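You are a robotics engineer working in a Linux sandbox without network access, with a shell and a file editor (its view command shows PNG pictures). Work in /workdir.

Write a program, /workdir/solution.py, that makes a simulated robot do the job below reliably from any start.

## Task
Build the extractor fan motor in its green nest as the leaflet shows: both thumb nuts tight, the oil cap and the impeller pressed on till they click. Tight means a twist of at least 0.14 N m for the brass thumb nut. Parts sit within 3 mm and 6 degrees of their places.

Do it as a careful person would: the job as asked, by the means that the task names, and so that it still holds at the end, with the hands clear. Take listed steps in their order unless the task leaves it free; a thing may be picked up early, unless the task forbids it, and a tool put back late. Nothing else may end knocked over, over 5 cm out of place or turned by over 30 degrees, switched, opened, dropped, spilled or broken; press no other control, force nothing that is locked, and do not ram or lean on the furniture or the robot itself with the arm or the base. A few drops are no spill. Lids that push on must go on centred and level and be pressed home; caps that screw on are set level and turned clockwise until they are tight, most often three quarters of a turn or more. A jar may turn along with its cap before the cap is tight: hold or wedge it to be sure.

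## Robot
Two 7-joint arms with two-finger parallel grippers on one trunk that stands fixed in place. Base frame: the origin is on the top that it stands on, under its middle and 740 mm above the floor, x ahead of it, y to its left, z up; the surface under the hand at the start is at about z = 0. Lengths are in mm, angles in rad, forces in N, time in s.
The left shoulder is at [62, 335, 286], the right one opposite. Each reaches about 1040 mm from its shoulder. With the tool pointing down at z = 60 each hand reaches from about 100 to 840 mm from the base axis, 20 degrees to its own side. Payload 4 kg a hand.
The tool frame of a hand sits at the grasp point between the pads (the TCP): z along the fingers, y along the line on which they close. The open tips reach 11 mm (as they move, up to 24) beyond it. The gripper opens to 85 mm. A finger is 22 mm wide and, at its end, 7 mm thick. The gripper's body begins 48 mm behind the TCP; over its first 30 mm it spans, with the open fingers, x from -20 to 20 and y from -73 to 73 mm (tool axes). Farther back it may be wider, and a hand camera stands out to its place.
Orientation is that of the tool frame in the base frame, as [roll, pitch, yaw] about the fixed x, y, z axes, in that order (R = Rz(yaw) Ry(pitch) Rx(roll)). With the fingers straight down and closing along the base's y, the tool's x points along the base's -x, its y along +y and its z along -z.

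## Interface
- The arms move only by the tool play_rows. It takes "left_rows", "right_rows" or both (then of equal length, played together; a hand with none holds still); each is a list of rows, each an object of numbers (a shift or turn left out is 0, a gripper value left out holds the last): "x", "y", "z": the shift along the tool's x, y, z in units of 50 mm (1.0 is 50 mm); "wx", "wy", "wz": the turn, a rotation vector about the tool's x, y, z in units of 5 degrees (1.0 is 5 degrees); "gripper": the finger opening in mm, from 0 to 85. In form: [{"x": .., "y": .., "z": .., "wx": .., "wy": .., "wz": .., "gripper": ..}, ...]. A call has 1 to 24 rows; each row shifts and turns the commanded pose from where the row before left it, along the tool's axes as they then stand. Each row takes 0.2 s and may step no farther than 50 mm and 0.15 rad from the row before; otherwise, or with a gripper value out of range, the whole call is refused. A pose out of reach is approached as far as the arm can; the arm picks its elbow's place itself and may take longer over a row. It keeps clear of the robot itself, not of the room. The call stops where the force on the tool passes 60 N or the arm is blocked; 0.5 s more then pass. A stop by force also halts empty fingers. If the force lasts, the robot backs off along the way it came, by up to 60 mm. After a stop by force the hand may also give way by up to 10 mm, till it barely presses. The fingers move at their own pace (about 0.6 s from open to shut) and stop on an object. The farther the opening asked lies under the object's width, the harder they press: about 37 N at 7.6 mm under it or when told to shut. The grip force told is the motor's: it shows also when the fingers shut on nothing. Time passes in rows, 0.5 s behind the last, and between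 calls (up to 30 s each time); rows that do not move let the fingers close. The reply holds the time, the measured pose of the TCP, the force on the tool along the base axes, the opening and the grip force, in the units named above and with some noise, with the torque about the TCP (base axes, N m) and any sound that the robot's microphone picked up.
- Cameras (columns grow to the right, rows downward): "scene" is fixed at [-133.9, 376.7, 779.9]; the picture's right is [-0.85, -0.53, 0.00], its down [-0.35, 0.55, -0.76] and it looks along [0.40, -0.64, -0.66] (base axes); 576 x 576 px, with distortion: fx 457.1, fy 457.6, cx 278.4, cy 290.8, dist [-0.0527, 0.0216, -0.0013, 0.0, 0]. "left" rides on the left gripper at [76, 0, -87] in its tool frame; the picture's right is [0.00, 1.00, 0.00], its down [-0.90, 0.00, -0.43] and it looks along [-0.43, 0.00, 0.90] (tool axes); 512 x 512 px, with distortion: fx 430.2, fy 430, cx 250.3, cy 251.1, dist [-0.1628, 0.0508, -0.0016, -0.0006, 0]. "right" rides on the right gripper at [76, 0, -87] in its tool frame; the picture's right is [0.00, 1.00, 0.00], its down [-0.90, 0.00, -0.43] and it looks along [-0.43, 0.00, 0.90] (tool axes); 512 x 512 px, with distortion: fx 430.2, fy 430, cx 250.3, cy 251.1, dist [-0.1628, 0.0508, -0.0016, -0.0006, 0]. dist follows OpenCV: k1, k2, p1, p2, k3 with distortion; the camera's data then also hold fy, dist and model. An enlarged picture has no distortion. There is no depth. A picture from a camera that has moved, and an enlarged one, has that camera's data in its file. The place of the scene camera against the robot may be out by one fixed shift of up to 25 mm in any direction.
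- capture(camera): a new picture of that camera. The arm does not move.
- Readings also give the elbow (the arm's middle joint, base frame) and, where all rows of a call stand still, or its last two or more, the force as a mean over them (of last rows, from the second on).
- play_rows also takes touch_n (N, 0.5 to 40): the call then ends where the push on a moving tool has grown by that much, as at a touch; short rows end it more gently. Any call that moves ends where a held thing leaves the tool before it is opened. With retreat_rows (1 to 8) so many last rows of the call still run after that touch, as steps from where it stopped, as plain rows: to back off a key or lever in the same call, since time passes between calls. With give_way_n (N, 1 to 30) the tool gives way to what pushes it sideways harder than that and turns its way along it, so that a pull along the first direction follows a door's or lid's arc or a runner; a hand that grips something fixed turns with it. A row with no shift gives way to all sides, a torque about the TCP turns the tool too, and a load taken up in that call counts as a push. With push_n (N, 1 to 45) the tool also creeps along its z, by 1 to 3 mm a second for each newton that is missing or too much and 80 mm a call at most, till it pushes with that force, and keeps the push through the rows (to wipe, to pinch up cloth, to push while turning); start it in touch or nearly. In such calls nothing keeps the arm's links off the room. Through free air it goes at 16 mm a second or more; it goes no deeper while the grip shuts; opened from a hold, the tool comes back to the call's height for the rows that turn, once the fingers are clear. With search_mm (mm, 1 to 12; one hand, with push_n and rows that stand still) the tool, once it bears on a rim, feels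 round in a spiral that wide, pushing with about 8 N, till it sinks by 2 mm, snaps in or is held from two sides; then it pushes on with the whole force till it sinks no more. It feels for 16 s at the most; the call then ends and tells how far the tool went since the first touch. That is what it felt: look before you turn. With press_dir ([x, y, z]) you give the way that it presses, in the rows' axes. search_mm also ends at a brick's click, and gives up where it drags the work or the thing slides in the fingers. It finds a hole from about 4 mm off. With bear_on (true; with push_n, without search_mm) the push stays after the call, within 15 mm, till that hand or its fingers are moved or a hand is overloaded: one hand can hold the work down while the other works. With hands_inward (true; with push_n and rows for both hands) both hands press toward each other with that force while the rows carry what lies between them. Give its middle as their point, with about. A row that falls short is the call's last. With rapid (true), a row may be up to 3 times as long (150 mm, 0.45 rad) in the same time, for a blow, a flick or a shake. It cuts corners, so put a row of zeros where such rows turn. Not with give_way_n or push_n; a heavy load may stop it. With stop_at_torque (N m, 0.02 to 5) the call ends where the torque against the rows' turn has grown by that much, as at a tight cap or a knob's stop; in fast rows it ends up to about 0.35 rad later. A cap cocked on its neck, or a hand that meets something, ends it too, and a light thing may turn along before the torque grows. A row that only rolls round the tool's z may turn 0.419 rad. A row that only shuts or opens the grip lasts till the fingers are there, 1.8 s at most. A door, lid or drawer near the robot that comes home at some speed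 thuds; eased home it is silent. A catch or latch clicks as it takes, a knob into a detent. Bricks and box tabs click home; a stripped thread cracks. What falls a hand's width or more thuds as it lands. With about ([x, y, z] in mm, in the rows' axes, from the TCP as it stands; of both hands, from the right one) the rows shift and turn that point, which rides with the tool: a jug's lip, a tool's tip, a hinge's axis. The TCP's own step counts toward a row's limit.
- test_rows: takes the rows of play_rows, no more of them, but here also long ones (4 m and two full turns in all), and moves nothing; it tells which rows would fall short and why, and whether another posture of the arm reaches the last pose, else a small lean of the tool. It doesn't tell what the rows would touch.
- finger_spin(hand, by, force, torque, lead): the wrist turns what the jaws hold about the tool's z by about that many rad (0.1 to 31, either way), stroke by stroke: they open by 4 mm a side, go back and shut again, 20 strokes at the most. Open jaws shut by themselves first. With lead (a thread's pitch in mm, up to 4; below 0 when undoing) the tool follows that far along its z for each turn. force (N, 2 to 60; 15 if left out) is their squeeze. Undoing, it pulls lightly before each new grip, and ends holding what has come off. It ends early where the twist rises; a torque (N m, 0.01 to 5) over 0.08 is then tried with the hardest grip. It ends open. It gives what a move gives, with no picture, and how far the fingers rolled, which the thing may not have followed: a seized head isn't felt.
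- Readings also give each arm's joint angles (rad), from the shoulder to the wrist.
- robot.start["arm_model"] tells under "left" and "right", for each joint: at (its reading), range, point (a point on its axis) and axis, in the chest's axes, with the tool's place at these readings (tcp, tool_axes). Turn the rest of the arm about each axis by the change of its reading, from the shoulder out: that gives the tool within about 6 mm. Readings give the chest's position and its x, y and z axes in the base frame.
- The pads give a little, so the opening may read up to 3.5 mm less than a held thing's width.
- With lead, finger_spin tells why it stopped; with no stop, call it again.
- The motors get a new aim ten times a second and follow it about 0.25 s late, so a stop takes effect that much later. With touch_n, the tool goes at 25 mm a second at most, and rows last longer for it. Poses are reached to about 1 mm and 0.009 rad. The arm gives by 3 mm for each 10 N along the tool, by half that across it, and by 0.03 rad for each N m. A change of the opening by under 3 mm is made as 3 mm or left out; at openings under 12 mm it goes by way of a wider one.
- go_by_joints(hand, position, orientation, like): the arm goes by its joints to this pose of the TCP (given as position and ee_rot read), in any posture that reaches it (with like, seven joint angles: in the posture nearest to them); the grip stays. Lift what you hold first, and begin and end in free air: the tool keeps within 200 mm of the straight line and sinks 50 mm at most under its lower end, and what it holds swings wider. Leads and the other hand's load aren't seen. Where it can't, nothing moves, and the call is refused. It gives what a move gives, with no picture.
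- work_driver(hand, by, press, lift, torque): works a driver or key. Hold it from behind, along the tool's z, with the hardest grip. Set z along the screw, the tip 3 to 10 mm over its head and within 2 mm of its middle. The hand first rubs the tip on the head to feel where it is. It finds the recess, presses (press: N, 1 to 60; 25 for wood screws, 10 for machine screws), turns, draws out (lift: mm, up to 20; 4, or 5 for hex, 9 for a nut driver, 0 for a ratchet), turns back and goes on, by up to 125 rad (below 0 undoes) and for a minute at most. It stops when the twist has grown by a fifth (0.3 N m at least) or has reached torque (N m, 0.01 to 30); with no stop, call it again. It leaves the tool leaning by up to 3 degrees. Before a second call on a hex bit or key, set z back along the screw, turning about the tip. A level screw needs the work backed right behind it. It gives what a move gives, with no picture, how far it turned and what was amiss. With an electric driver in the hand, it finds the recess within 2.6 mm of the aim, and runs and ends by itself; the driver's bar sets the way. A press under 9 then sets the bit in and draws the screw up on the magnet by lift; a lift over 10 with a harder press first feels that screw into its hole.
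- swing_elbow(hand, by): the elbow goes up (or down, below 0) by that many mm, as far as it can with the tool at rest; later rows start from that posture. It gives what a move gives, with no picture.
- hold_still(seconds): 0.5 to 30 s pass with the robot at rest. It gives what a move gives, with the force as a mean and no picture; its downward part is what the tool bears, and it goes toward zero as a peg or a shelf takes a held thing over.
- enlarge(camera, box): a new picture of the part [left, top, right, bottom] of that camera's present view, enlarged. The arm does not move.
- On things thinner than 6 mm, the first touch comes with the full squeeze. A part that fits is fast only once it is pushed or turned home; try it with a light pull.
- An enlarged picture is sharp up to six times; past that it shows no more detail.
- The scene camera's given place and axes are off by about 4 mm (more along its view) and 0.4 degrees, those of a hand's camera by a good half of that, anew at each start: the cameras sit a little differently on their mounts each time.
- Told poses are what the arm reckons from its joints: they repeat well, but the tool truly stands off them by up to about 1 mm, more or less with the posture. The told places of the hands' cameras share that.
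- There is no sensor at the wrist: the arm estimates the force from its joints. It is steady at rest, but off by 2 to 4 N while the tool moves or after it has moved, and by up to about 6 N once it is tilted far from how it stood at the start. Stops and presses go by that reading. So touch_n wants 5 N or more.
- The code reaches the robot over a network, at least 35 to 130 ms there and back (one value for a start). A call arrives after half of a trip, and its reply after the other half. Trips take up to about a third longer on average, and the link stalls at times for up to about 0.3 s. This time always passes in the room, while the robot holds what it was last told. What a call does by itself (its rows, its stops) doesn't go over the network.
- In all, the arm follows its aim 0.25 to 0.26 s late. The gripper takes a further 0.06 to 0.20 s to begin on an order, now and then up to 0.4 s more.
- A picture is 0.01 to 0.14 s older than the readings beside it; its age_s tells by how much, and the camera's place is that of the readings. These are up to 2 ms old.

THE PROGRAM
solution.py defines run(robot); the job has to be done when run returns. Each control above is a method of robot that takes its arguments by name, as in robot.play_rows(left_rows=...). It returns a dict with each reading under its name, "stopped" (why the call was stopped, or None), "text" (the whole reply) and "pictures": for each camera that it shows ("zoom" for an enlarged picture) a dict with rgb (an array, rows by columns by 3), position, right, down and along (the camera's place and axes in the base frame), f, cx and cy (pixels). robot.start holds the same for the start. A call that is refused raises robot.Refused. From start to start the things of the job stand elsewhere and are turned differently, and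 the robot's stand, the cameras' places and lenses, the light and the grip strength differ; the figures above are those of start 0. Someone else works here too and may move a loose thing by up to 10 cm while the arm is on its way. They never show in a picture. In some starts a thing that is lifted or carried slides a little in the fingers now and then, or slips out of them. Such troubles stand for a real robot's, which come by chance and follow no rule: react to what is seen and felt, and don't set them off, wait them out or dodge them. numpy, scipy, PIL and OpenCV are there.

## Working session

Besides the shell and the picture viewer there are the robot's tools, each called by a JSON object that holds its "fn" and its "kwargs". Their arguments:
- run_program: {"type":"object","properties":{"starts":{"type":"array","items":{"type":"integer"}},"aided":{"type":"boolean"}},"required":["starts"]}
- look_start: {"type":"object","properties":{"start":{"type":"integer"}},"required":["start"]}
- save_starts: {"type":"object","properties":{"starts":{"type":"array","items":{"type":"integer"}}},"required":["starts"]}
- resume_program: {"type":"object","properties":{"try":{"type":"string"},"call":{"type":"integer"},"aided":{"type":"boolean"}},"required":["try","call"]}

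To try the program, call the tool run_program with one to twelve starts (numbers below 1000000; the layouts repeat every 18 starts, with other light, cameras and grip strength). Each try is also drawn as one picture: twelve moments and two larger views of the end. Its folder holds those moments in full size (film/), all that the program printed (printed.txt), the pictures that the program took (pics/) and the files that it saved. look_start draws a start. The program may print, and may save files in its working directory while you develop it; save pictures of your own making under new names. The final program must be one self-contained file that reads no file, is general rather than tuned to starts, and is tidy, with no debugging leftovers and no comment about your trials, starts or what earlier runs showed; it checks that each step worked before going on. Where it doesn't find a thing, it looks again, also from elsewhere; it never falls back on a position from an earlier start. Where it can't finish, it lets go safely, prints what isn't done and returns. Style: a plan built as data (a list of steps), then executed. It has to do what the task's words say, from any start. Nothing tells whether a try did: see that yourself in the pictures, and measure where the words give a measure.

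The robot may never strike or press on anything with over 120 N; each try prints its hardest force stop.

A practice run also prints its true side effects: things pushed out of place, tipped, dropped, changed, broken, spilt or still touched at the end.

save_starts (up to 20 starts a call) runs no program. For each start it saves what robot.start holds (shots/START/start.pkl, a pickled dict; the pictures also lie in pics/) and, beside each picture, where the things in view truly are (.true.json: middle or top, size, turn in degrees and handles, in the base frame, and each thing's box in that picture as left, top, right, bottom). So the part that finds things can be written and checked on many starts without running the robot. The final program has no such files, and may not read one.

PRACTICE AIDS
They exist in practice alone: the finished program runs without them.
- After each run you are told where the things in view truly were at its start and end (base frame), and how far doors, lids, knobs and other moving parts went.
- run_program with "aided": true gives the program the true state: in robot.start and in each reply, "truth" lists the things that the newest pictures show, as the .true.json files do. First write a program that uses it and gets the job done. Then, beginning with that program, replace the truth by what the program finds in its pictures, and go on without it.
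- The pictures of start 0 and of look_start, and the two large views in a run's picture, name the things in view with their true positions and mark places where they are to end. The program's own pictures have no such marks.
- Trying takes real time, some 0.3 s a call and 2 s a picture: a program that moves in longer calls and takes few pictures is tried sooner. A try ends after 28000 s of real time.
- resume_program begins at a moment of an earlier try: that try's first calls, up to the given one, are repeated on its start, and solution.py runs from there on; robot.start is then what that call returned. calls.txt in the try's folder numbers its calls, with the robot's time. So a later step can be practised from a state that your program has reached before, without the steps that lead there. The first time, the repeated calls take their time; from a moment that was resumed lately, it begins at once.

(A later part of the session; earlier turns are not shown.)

View /workdir/tmp/m.png

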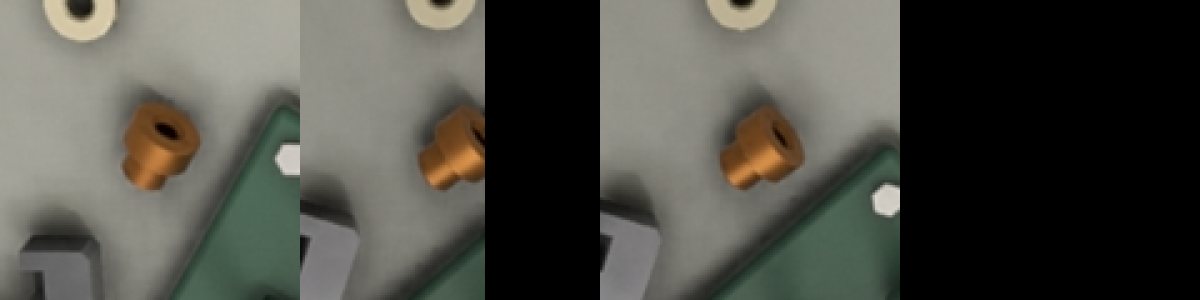

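{"fn": "run_program", "kwargs": {"starts": [46,20,21,24,26,27], "aided": true}}

```text
start 46: the program ran to its end; ended at 1205 s after 789 calls; force stops 0; side effects: none; picture: runs/030_start46/film.png
truly, at the start (base frame, mm): studded bracket middle [206.0, -378.0, 36.0], turned -143.0 degrees; bronze bush middle [259.0, -567.0, 9.0], turned -14.0 degrees; stator core middle [438.0, -591.0, 8.0], turned 159.0 degrees; field coil middle [416.0, -360.0, 17.0], turned 121.0 degrees; small cage rotor middle [323.0, -365.0, 48.0], turned 5.0 degrees; shaft spacer middle [246.0, -618.0, 5.0], turned 117.0 degrees; bridge bracket middle [45.0, -639.0, 14.0], turned 118.0 degrees; bronze bush middle [210.0, -293.0, 9.0], turned -36.0 degrees; felt oil ring middle [97.0, -547.0, 4.0], turned -23.0 degrees; brass thumb nut middle [511.0, -716.0, 10.0], turned -89.0 degrees; brass thumb nut middle [210.0, -536.0, 10.0], turned 109.0 degrees; oil cap middle [222.0, -714.0, 10.0], turned 141.0 degrees; impeller middle [419.0, -710.0, 12.0], turned -105.0 degrees; cabin fan leaflet middle [679.0, 55.0, 133.0], turned -90.0 degrees; rotor block middle [470.0, -505.0, 10.0], turned -90.0 degrees; small fan motor middle [511.0, -80.0, 60.0], turned -90.0 degrees
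truly, at the end (base frame, mm): studded bracket middle [325.0, -555.0, 46.0], turned -89.0 degrees; stator core middle [337.0, -554.0, 44.0], turned -89.0 degrees; field coil middle [365.0, -554.0, 46.0], turned -89.0 degrees; small cage rotor middle [325.0, -555.0, 64.0], turned 5.0 degrees; shaft spacer middle [325.0, -555.0, 60.0], turned 83.0 degrees; bridge bracket middle [324.0, -554.0, 65.0], turned 91.0 degrees; bronze bush middle [210.0, -293.0, 9.0], turned -36.0 degrees; felt oil ring middle [97.0, -547.0, 4.0], turned -23.0 degrees; brass thumb nut middle [324.0, -523.0, 81.0], turned 132.0 degrees; brass thumb nut middle [325.0, -587.0, 81.0], turned 53.0 degrees; oil cap middle [222.0, -714.0, 10.0], turned 141.0 degrees; impeller middle [419.0, -710.0, 12.0], turned -105.0 degrees; dished wire guard middle [355.0, 283.0, 27.0], turned -90.0 degrees; propeller vane middle [524.0, 255.0, 18.0], turned 0.0 degrees; vane rack middle [513.0, 255.0, 10.0], turned -90.0 degrees; steel clamp disc middle [200.0, 115.0, 6.0], turned -90.0 degrees
Stopped: the second thumb nut could not be built in.
Not built in: second thumb nut, upper bush, felt ring, oil cap, impeller.

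start 20: the program ran to its end; ended at 245 s after 186 calls; force stops 0; side effects: none; picture: runs/030_start20/film.png
truly, at the start (base frame, mm): studded bracket middle [164.0, -342.0, 36.0], turned 17.0 degrees; bronze bush middle [258.0, -24.0, 9.0], turned 55.0 degrees; stator core middle [525.0, -30.0, 8.0], turned 154.0 degrees; field coil middle [156.0, 2.0, 17.0], turned 130.0 degrees; small cage rotor middle [340.0, -33.0, 48.0], turned -31.0 degrees; shaft spacer middle [243.0, -130.0, 5.0], turned -16.0 degrees; bridge bracket middle [315.0, -346.0, 14.0], turned -112.0 degrees; bronze bush middle [583.0, -233.0, 9.0], turned -19.0 degrees; felt oil ring middle [351.0, -110.0, 4.0], turned -131.0 degrees; brass thumb nut middle [237.0, -345.0, 10.0], turned -162.0 degrees; brass thumb nut middle [294.0, -183.0, 10.0], turned -109.0 degrees; oil cap middle [183.0, -153.0, 10.0], turned -19.0 degrees; impeller middle [442.0, -369.0, 12.0], turned 85.0 degrees; rotor block middle [520.0, -155.0, 10.0], turned -90.0 degrees; extractor motor leaflet middle [713.0, -209.0, 133.0], turned -92.0 degrees; chrome trim ring middle [565.0, 160.0, 5.0], turned -90.0 degrees
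truly, at the end (base frame, mm): studded bracket middle [375.0, -205.0, 46.0], turned 90.0 degrees; bronze bush middle [258.0, -24.0, 9.0], turned 55.0 degrees; stator core middle [388.0, -205.0, 44.0], turned -90.0 degrees; field coil middle [417.0, -205.0, 46.0], turned -90.0 degrees; small cage rotor middle [340.0, -33.0, 48.0], turned -31.0 degrees; shaft spacer middle [243.0, -130.0, 5.0], turned -16.0 degrees; bridge bracket middle [315.0, -346.0, 14.0], turned -112.0 degrees; bronze bush middle [375.0, -206.0, 22.0], turned -103.0 degrees; felt oil ring middle [351.0, -110.0, 4.0], turned -131.0 degrees; brass thumb nut middle [237.0, -345.0, 10.0], turned -162.0 degrees; brass thumb nut middle [294.0, -183.0, 10.0], turned -109.0 degrees; oil cap middle [183.0, -153.0, 10.0], turned -19.0 degrees; impeller middle [442.0, -369.0, 12.0], turned 85.0 degrees; rotor block middle [520.0, -155.0, 10.0], turned -90.0 degrees; extractor motor leaflet middle [713.0, -209.0, 133.0], turned -92.0 degrees
Stopped: the rotor could not be built in.
Not built in: rotor, spacer, bridge bracket, first thumb nut, second thumb nut, upper bush

start 21: the program ran to its end; ended at 881 s after 507 calls; force stops 0; side effects: none; picture: runs/030_start21/film.png
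truly, at the start (base frame, mm): studded bracket middle [148.0, -13.0, 36.0], turned 46.0 degrees; bronze bush middle [271.0, -252.0, 9.0], turned 53.0 degrees; stator core middle [302.0, -47.0, 8.0], turned 164.0 degrees; field coil middle [155.0, -247.0, 17.0], turned 86.0 degrees; small cage rotor middle [541.0, 30.0, 48.0], turned -87.0 degrees; shaft spacer middle [494.0, -208.0, 5.0], turned 98.0 degrees; bridge bracket middle [162.0, -390.0, 14.0], turned -10.0 degrees; bronze bush middle [514.0, -242.0, 9.0], turned 93.0 degrees; felt oil ring middle [411.0, -372.0, 4.0], turned -12.0 degrees; brass thumb nut middle [187.0, -330.0, 10.0], turned -97.0 degrees; brass thumb nut middle [330.0, -267.0, 10.0], turned -113.0 degrees; oil cap middle [363.0, -335.0, 10.0], turned 156.0 degrees; impeller middle [505.0, -324.0, 12.0], turned -149.0 degrees; domed wire guard middle [405.0, 177.0, 30.0], turned -90.0 degrees; centre cap middle [250.0, 120.0, 10.0], turned -90.0 degrees; rotor block middle [520.0, -155.0, 10.0], turned -90.0 degrees
truly, at the end (base frame, mm): studded bracket middle [375.0, -205.0, 46.0], turned -90.0 degrees; stator core middle [388.0, -205.0, 44.0], turned -90.0 degrees; field coil middle [416.0, -204.0, 46.0], turned -90.0 degrees; small cage rotor middle [375.0, -205.0, 64.0], turned -57.0 degrees; shaft spacer middle [376.0, -204.0, 60.0], turned 70.0 degrees; bridge bracket middle [375.0, -205.0, 65.0], turned 90.0 degrees; bronze bush middle [376.0, -204.0, 22.0], turned -167.0 degrees; brass thumb nut middle [375.0, -173.0, 81.0], turned -71.0 degrees; brass thumb nut middle [375.0, -237.0, 81.0], turned -89.0 degrees; oil cap middle [376.0, -205.0, 88.0], turned -139.0 degrees; impeller middle [374.0, -205.0, 111.0], turned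 -161.0 degrees; domed wire guard middle [405.0, 177.0, 30.0], turned -90.0 degrees; push-on retainer middle [250.0, 194.0, 8.0], turned -90.0 degrees; centre cap middle [250.0, 120.0, 10.0], turned -90.0 degrees; small fan motor middle [561.0, 270.0, 60.0], turned -90.0 degrees

start 24: the program ran to its end; ended at 797 s after 497 calls; force stops 0; side effects: none; picture: runs/030_start24/film.png
truly, at the start (base frame, mm): studded bracket middle [283.0, -88.0, 36.0], turned 68.0 degrees; bronze bush middle [249.0, -376.0, 9.0], turned 117.0 degrees; stator core middle [371.0, -90.0, 8.0], turned -114.0 degrees; field coil middle [205.0, -224.0, 17.0], turned -121.0 degrees; small cage rotor middle [539.0, -158.0, 48.0], turned -35.0 degrees; shaft spacer middle [286.0, -292.0, 5.0], turned -177.0 degrees; bridge bracket middle [386.0, -208.0, 14.0], turned 40.0 degrees; bronze bush middle [120.0, -412.0, 9.0], turned 148.0 degrees; felt oil ring middle [479.0, -353.0, 4.0], turned -178.0 degrees; brass thumb nut middle [355.0, -448.0, 10.0], turned -178.0 degrees; brass thumb nut middle [555.0, -355.0, 10.0], turned -25.0 degrees; oil cap middle [151.0, -352.0, 10.0], turned 103.0 degrees; impeller middle [532.0, -440.0, 12.0], turned -167.0 degrees; chrome trim ring middle [565.0, 60.0, 5.0], turned -90.0 degrees; domed wire guard middle [405.0, 77.0, 30.0], turned -90.0 degrees; small fan motor middle [561.0, 170.0, 60.0], turned -90.0 degrees
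truly, at the end (base frame, mm): studded bracket middle [375.0, -305.0, 46.0], turned 90.0 degrees; stator core middle [388.0, -305.0, 44.0], turned -89.0 degrees; field coil middle [416.0, -305.0, 46.0], turned -89.0 degrees; small cage rotor middle [375.0, -306.0, 64.0], turned -48.0 degrees; bridge bracket middle [375.0, -305.0, 65.0], turned 91.0 degrees; brass thumb nut middle [375.0, -273.0, 81.0], turned -136.0 degrees; brass thumb nut middle [375.0, -337.0, 81.0], turned -72.0 degrees; oil cap middle [375.0, -305.0, 89.0], turned -152.0 degrees; impeller middle [374.0, -306.0, 111.0], turned -161.0 degrees; domed wire guard middle [405.0, 77.0, 30.0], turned -90.0 degrees

start 26: the program ran to its end; ended at 815 s after 567 calls; force stops 0; side effects: none; picture: runs/030_start26/film.png
truly, at the start (base frame, mm): studded bracket middle [230.0, 25.0, 36.0], turned 94.0 degrees; bronze bush middle [161.0, -101.0, 9.0], turned 169.0 degrees; stator core middle [98.0, -189.0, 8.0], turned -111.0 degrees; field coil middle [460.0, 52.0, 17.0], turned 6.0 degrees; small cage rotor middle [426.0, -12.0, 48.0], turned 71.0 degrees; shaft spacer middle [343.0, 18.0, 5.0], turned -3.0 degrees; bridge bracket middle [203.0, -225.0, 14.0], turned -92.0 degrees; bronze bush middle [311.0, -305.0, 9.0], turned -105.0 degrees; felt oil ring middle [490.0, -347.0, 4.0], turned 140.0 degrees; brass thumb nut middle [226.0, -141.0, 10.0], turned -94.0 degrees; brass thumb nut middle [307.0, -44.0, 10.0], turned 76.0 degrees; oil cap middle [265.0, -185.0, 10.0], turned -88.0 degrees; impeller middle [482.0, -231.0, 12.0], turned -93.0 degrees; extractor motor leaflet middle [652.0, -128.0, 133.0], turned -91.0 degrees; chrome trim ring middle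 [515.0, 210.0, 5.0], turned -90.0 degrees; rotor block middle [470.0, -105.0, 10.0], turned -90.0 degrees
truly, at the end (base frame, mm): studded bracket middle [325.0, -155.0, 46.0], turned 90.0 degrees; stator core middle [338.0, -155.0, 44.0], turned -90.0 degrees; field coil middle [367.0, -155.0, 46.0], turned -90.0 degrees; small cage rotor middle [325.0, -156.0, 64.0], turned 25.0 degrees; shaft spacer middle [326.0, -156.0, 60.0], turned -17.0 degrees; bridge bracket middle [326.0, -155.0, 65.0], turned -90.0 degrees; bronze bush middle [331.0, -282.0, 9.0], turned 180.0 degrees; felt oil ring middle [490.0, -347.0, 4.0], turned 140.0 degrees; brass thumb nut middle [325.0, -123.0, 81.0], turned -105.0 degrees; brass thumb nut middle [325.0, -187.0, 81.0], turned 53.0 degrees; oil cap middle [265.0, -185.0, 10.0], turned -88.0 degrees; impeller middle [482.0, -231.0, 12.0], turned -93.0 degrees; domed wire guard middle [355.0, 227.0, 30.0], turned -90.0 degrees; centre cap middle [200.0, 170.0, 10.0], turned -90.0 degrees; small fan motor middle [511.0, 320.0, 60.0], turned -90.0 degrees; chrome trim ring middle [515.0, 210.0, 5.0], turned -90.0 degrees
Stopped: the upper bush could not be built in.
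Not built in: upper bush, felt ring, oil cap, impeller.

start 27: the program ran to its end; ended at 222 s after 160 calls; force stops 0; side effects: none; picture: runs/030_start27/film.png
truly, at the start (base frame, mm): studded bracket middle [73.0, -241.0, 36.0], turned -173.0 degrees; bronze bush middle [430.0, -21.0, 9.0], turned 151.0 degrees; stator core middle [297.0, 2.0, 8.0], turned 95.0 degrees; field coil middle [381.0, 86.0, 17.0], turned 115.0 degrees; small cage rotor middle [254.0, -253.0, 48.0], turned 0.0 degrees; shaft spacer middle [310.0, -315.0, 5.0], turned -59.0 degrees; bridge bracket middle [184.0, -72.0, 14.0], turned -46.0 degrees; bronze bush middle [396.0, -286.0, 9.0], turned -142.0 degrees; felt oil ring middle [374.0, -27.0, 4.0], turned 75.0 degrees; brass thumb nut middle [146.0, -261.0, 10.0], turned 1.0 degrees; brass thumb nut middle [352.0, -338.0, 10.0], turned -139.0 degrees; oil cap middle [220.0, -330.0, 10.0], turned 4.0 degrees; impeller middle [480.0, -250.0, 12.0], turned -102.0 degrees; yellow duster middle [471.0, -728.0, 21.0], its own corners [[562.0, -643.0, 1.0], [478.0, -707.0, 2.0], [534.0, -849.0, 1.0], [363.0, -685.0, 1.0]], 25% lying open; extractor motor leaflet middle [660.0, -140.0, 133.0], turned -93.0 degrees; rotor block middle [470.0, -105.0, 10.0], turned -90.0 degrees
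truly, at the end (base frame, mm): studded bracket middle [325.0, -155.0, 46.0], turned -90.0 degrees; bronze bush middle [258.0, -205.0, 8.0], turned -23.0 degrees; stator core middle [338.0, -155.0, 44.0], turned -90.0 degrees; field coil middle [381.0, 86.0, 17.0], turned 115.0 degrees; small cage rotor middle [254.0, -253.0, 48.0], turned 0.0 degrees; shaft spacer middle [310.0, -315.0, 5.0], turned -59.0 degrees; bridge bracket middle [184.0, -72.0, 14.0], turned -46.0 degrees; bronze bush middle [326.0, -155.0, 22.0], turned -78.0 degrees; felt oil ring middle [374.0, -27.0, 4.0], turned 75.0 degrees; brass thumb nut middle [146.0, -261.0, 10.0], turned 1.0 degrees; brass thumb nut middle [352.0, -338.0, 10.0], turned -139.0 degrees; oil cap middle [220.0, -330.0, 10.0], turned 4.0 degrees; impeller middle [480.0, -250.0, 12.0], turned -102.0 degrees; domed wire guard middle [355.0, 227.0, 30.0], turned -90.0 degrees; push-on retainer middle [200.0, 244.0, 8.0], turned -90.0 degrees; centre cap middle [200.0, 170.0, 10.0], turned -90.0 degrees
Stopped: the field coil could not be built in.
Not built in: field coil, rotor, spacer, bridge bracket, first thumb nut, second thumb nut
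```

```bash
cd /workdir && ls src dev && wc -l src/*.py && cat dev/ev.sh && dev/ev.sh 030
```

```text
dev:
brief.py
dbg.py
e1.py
e10.py
e2.py
e3.py
e4.py
e5.py
e6.py
e7.py
e8.py
e9.py
ed.py
ev.sh
full.py
lg.sh
lib.py
mk.sh
mont.py
sf1.py
sf2.py
sf3.py
sf4.py
shapefit.py
smoke.py
t1.py
t10.py
t11.py
t12.py
t13.py
t14.py
t15.py
t16.py
t17.py
t18.py
t19.py
t2.py
t20.py
t21.py
t3.py
t4.py
t5.py
t6.py
t7.py
t8.py
t9.py
xlib.py

src:
00_head.py
10_geometry.py
20_parts.py
30_vision.py
35_finding.py
40_arm.py
50_grasping.py
60_building.py
   12 src/00_head.py
  242 src/10_geometry.py
  186 src/20_parts.py
  201 src/30_vision.py
  236 src/35_finding.py
  177 src/40_arm.py
  182 src/50_grasping.py
  459 src/60_building.py
 1695 total
#!/bin/bash
# ev.sh RUN : the events of each start of a run
for d in /workdir/runs/$1_start*; do echo "== ${d##*_}: $(grep 'grip force' $d/log.txt | tail -1) $(grep -o '\[[0-9]*s\]' $d/log.txt | tail -1)"; grep -E '^!!|truth|hand at|in place|update: new \[|Error|heard: [^s]' $d/log.txt | uniq | cut -c1-${2:-170} | awk '!s[$0]++'; done
== start20:    grip force 35.8 [234s]
!! rotor: the left arm fell short of its aim
   hand at [ 408.3 -204.9  343.1]
   hand at [ 408.2 -204.8  344. ]
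   hand at [ 408.4 -204.7  344.9]
   hand at [ 408.4 -204.7  344.8]
!! Stopped: the rotor could not be built in.
!! Not built in: rotor, spacer, bridge bracket, first thumb nut, second thumb nut, upper bush, felt ring, oil cap, impeller.
== start21:    grip force 38.9 [1194s]
!! first thumb nut: the first thumb nut does not sit in its place
   hand at [ 374.4 -237.2  171.5]
   in place 0.49 [0.53 0.62 1.36]
   truth {('brass thumb nut', 187.0, -330.0, 10.0, 0), ('brass thumb nut', 375.0, -237.0, 81.0, 0)}
   hand at [ 374.1 -236.3  171.1]
   in place 0.49 [0.68 0.73 1.77]
!! The motor is built.
== start24:    grip force 38.9 [1102s]
!! stator core: the left arm fell short of its aim
   hand at [ 372.9 -302.4  319.4]
   hand at [ 372.  -301.3  325.6]
   hand at [ 372.3 -300.4  330.8]
   hand at [ 371.  -299.5  336.7]
   hand at [ 370.9 -297.8  340.7]
!! field coil: the right arm was stopped: stopped in row 9 (right hand): the held thing left the tool; the commanded pose is now the measured one
   hand at [ 264.  -170.4   98. ]
  update: new [('field coil', [289.0, -168.0, 17.0], 0)] gone [] missing []
   truth {('field coil', 289.0, -166.0, 17.0, 0)}
!! The motor is built.
== start26:    grip force 37.0 [1049s]
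!! upper bush: the right arm was stopped: stopped in row 8 (right hand): the held thing left the tool; the commanded pose is now the measured one
   hand at [ 330.9 -195.5  160.1]
  update: new [] gone [] missing ['bronze bush']
   in place 0.13 [ 0.33 -0.09  0.59]
   truth {('bronze bush', 326.0, -155.0, 22.0, 0), ('bronze bush', 331.0, -282.0, 9.0, 90)}
!! upper bush: no bronze bush is to be seen
   hand at [ 151.6 -125.3  389.9]
   in place 0.11 [0.24 0.03 0.64]
   hand at [ 152.1 -125.2  389.7]
   in place 0.13 [ 0.36 -0.13  0.62]
   hand at [ 152.  -124.8  390. ]
   in place 0.11 [ 0.34 -0.06  0.55]
   hand at [ 151.9 -125.8  390.6]
   in place 0.12 [ 0.39 -0.03  0.52]
   hand at [ 152.3 -124.7  389.8]
   in place 0.12 [ 0.44 -0.08  0.69]
   hand at [ 151.8 -124.8  389.6]
   in place 0.12 [ 0.36 -0.06  0.53]
!! Stopped: the upper bush could not be built in.
!! Not built in: upper bush, felt ring, oil cap, impeller.
== start27:    grip force 28.8 [199s]
!! lower bush: the right arm was stopped: stopped in row 3 (right hand): the held thing left the tool; the commanded pose is now the measured one
   hand at [ 326.5 -153.5   65.7]
  update: new [('bronze bush', [259.0, -207.0, 7.0], 69)] gone [] missing []
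   truth {('bronze bush', 258.0, -205.0, 8.0, 70), ('bronze bush', 396.0, -286.0, 9.0, 0)}
!! field coil: the hands cannot get at the field coil
   hand at [ 335.4 -155.2  119.1]
   hand at [ 335.3 -154.9  189.8]
   hand at [ 335.3 -154.8  191.8]
   hand at [ 335.1 -154.7  193.5]
   hand at [ 335.3 -154.9  195.9]
   hand at [ 335.5 -155.1  198. ]
   hand at [ 335.3 -155.   199.8]
!! Stopped: the field coil could not be built in.
!! Not built in: field coil, rotor, spacer, bridge bracket, first thumb nut, second thumb nut, upper bush, felt ring, oil cap, impeller.
== start46:    grip force 35.2 [1698s]
!! first thumb nut: the first thumb nut does not sit in its place
   hand at [ 324.7 -585.1  171.3]
   in place 0.45 [ 0.36 -0.59  2.31]
   truth {('brass thumb nut', 325.0, -587.0, 81.0, 0), ('brass thumb nut', 511.0, -716.0, 10.0, 0)}
!! first thumb nut: the thumb nut is not to be seen between the fingers
   hand at [ 323.7 -580.4  141.1]
   in place 0.43 [ 0.38 -1.27  2.93]
   truth {('brass thumb nut', 325.0, -587.0, 81.0, 0), ('brass thumb nut', 202.0, -581.0, 10.0, 0), ('brass thumb nut', 324.0, -580.0, 176.0, 0), ('brass thumb nut', 201.
!! first thumb nut: the right arm fell short of its aim
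   hand at [ 323.3 -584.8  125.4]
   in place 0.42 [ 0.35 -0.89  2.87]
   truth {('brass thumb nut', 324.0, -587.0, 165.0, 0), ('brass thumb nut', 201.0, -581.0, 39.0, 2), ('brass thumb nut', 325.0, -587.0, 81.0, 0), ('brass thumb nut', 202.
   hand at [ 325.4 -580.9  138.9]
   in place 0.43 [ 0.17 -0.9   2.6 ]
   truth {('brass thumb nut', 201.0, -582.0, 51.0, 0), ('brass thumb nut', 325.0, -587.0, 81.0, 0), ('brass thumb nut', 202.0, -580.0, 10.0, 0), ('brass thumb nut', 327.0
   hand at [ 322.5 -581.9  137.9]
   in place 0.43 [ 0.24 -0.79  2.64]
   truth {('brass thumb nut', 325.0, -587.0, 81.0, 0), ('brass thumb nut', 323.0, -583.0, 177.0, 0), ('brass thumb nut', 200.0, -579.0, 50.0, 0), ('brass thumb nut', 200.
   hand at [ 324.4 -579.9  139.8]
   in place 0.42 [ 0.6  -0.44  2.42]
   truth {('brass thumb nut', 325.0, -587.0, 81.0, 0), ('brass thumb nut', 201.0, -580.0, 10.0, 0), ('brass thumb nut', 201.0, -580.0, 51.0, 1), ('brass thumb nut', 325.0
   hand at [ 324.4 -587.   138.6]
   in place 0.45 [-0.01 -0.26  2.91]
   truth {('brass thumb nut', 202.0, -579.0, 51.0, 1), ('brass thumb nut', 325.0, -587.0, 81.0, 0), ('brass thumb nut', 202.0, -580.0, 10.0, 0), ('brass thumb nut', 325.0
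!! second thumb nut: the second thumb nut does not sit in its place
   hand at [ 324.2 -522.   172. ]
   in place 0.44 [ 0.06 -0.62  1.73]
   truth {('brass thumb nut', 324.0, -523.0, 81.0, 0), ('brass thumb nut', 325.0, -587.0, 81.0, 0)}
  update: new [] gone [] missing ['thumb nut']
!! second thumb nut: no thumb nut is to be seen
   hand at [ 152.4 -124.8  389.7]
   in place 0.44 [ 0.01 -0.84  1.36]
   hand at [ 151.9 -125.9  390. ]
   in place 0.45 [-0.08 -0.69  1.09]
   hand at [ 151.8 -124.9  390.3]
   in place 0.44 [-0.08 -0.75  1.04]
   hand at [ 151.9 -125.3  390.3]
   in place 0.42 [ 0.13 -0.29  0.98]
   hand at [ 152.3 -124.5  390.5]
   in place 0.42 [ 0.09 -0.26  0.93]
   hand at [ 152.  -125.3  389.9]
   in place 0.42 [ 0.04 -0.23  0.83]
!! Stopped: the second thumb nut could not be built in.
!! Not built in: second thumb nut, upper bush, felt ring, oil cap, impeller.
```

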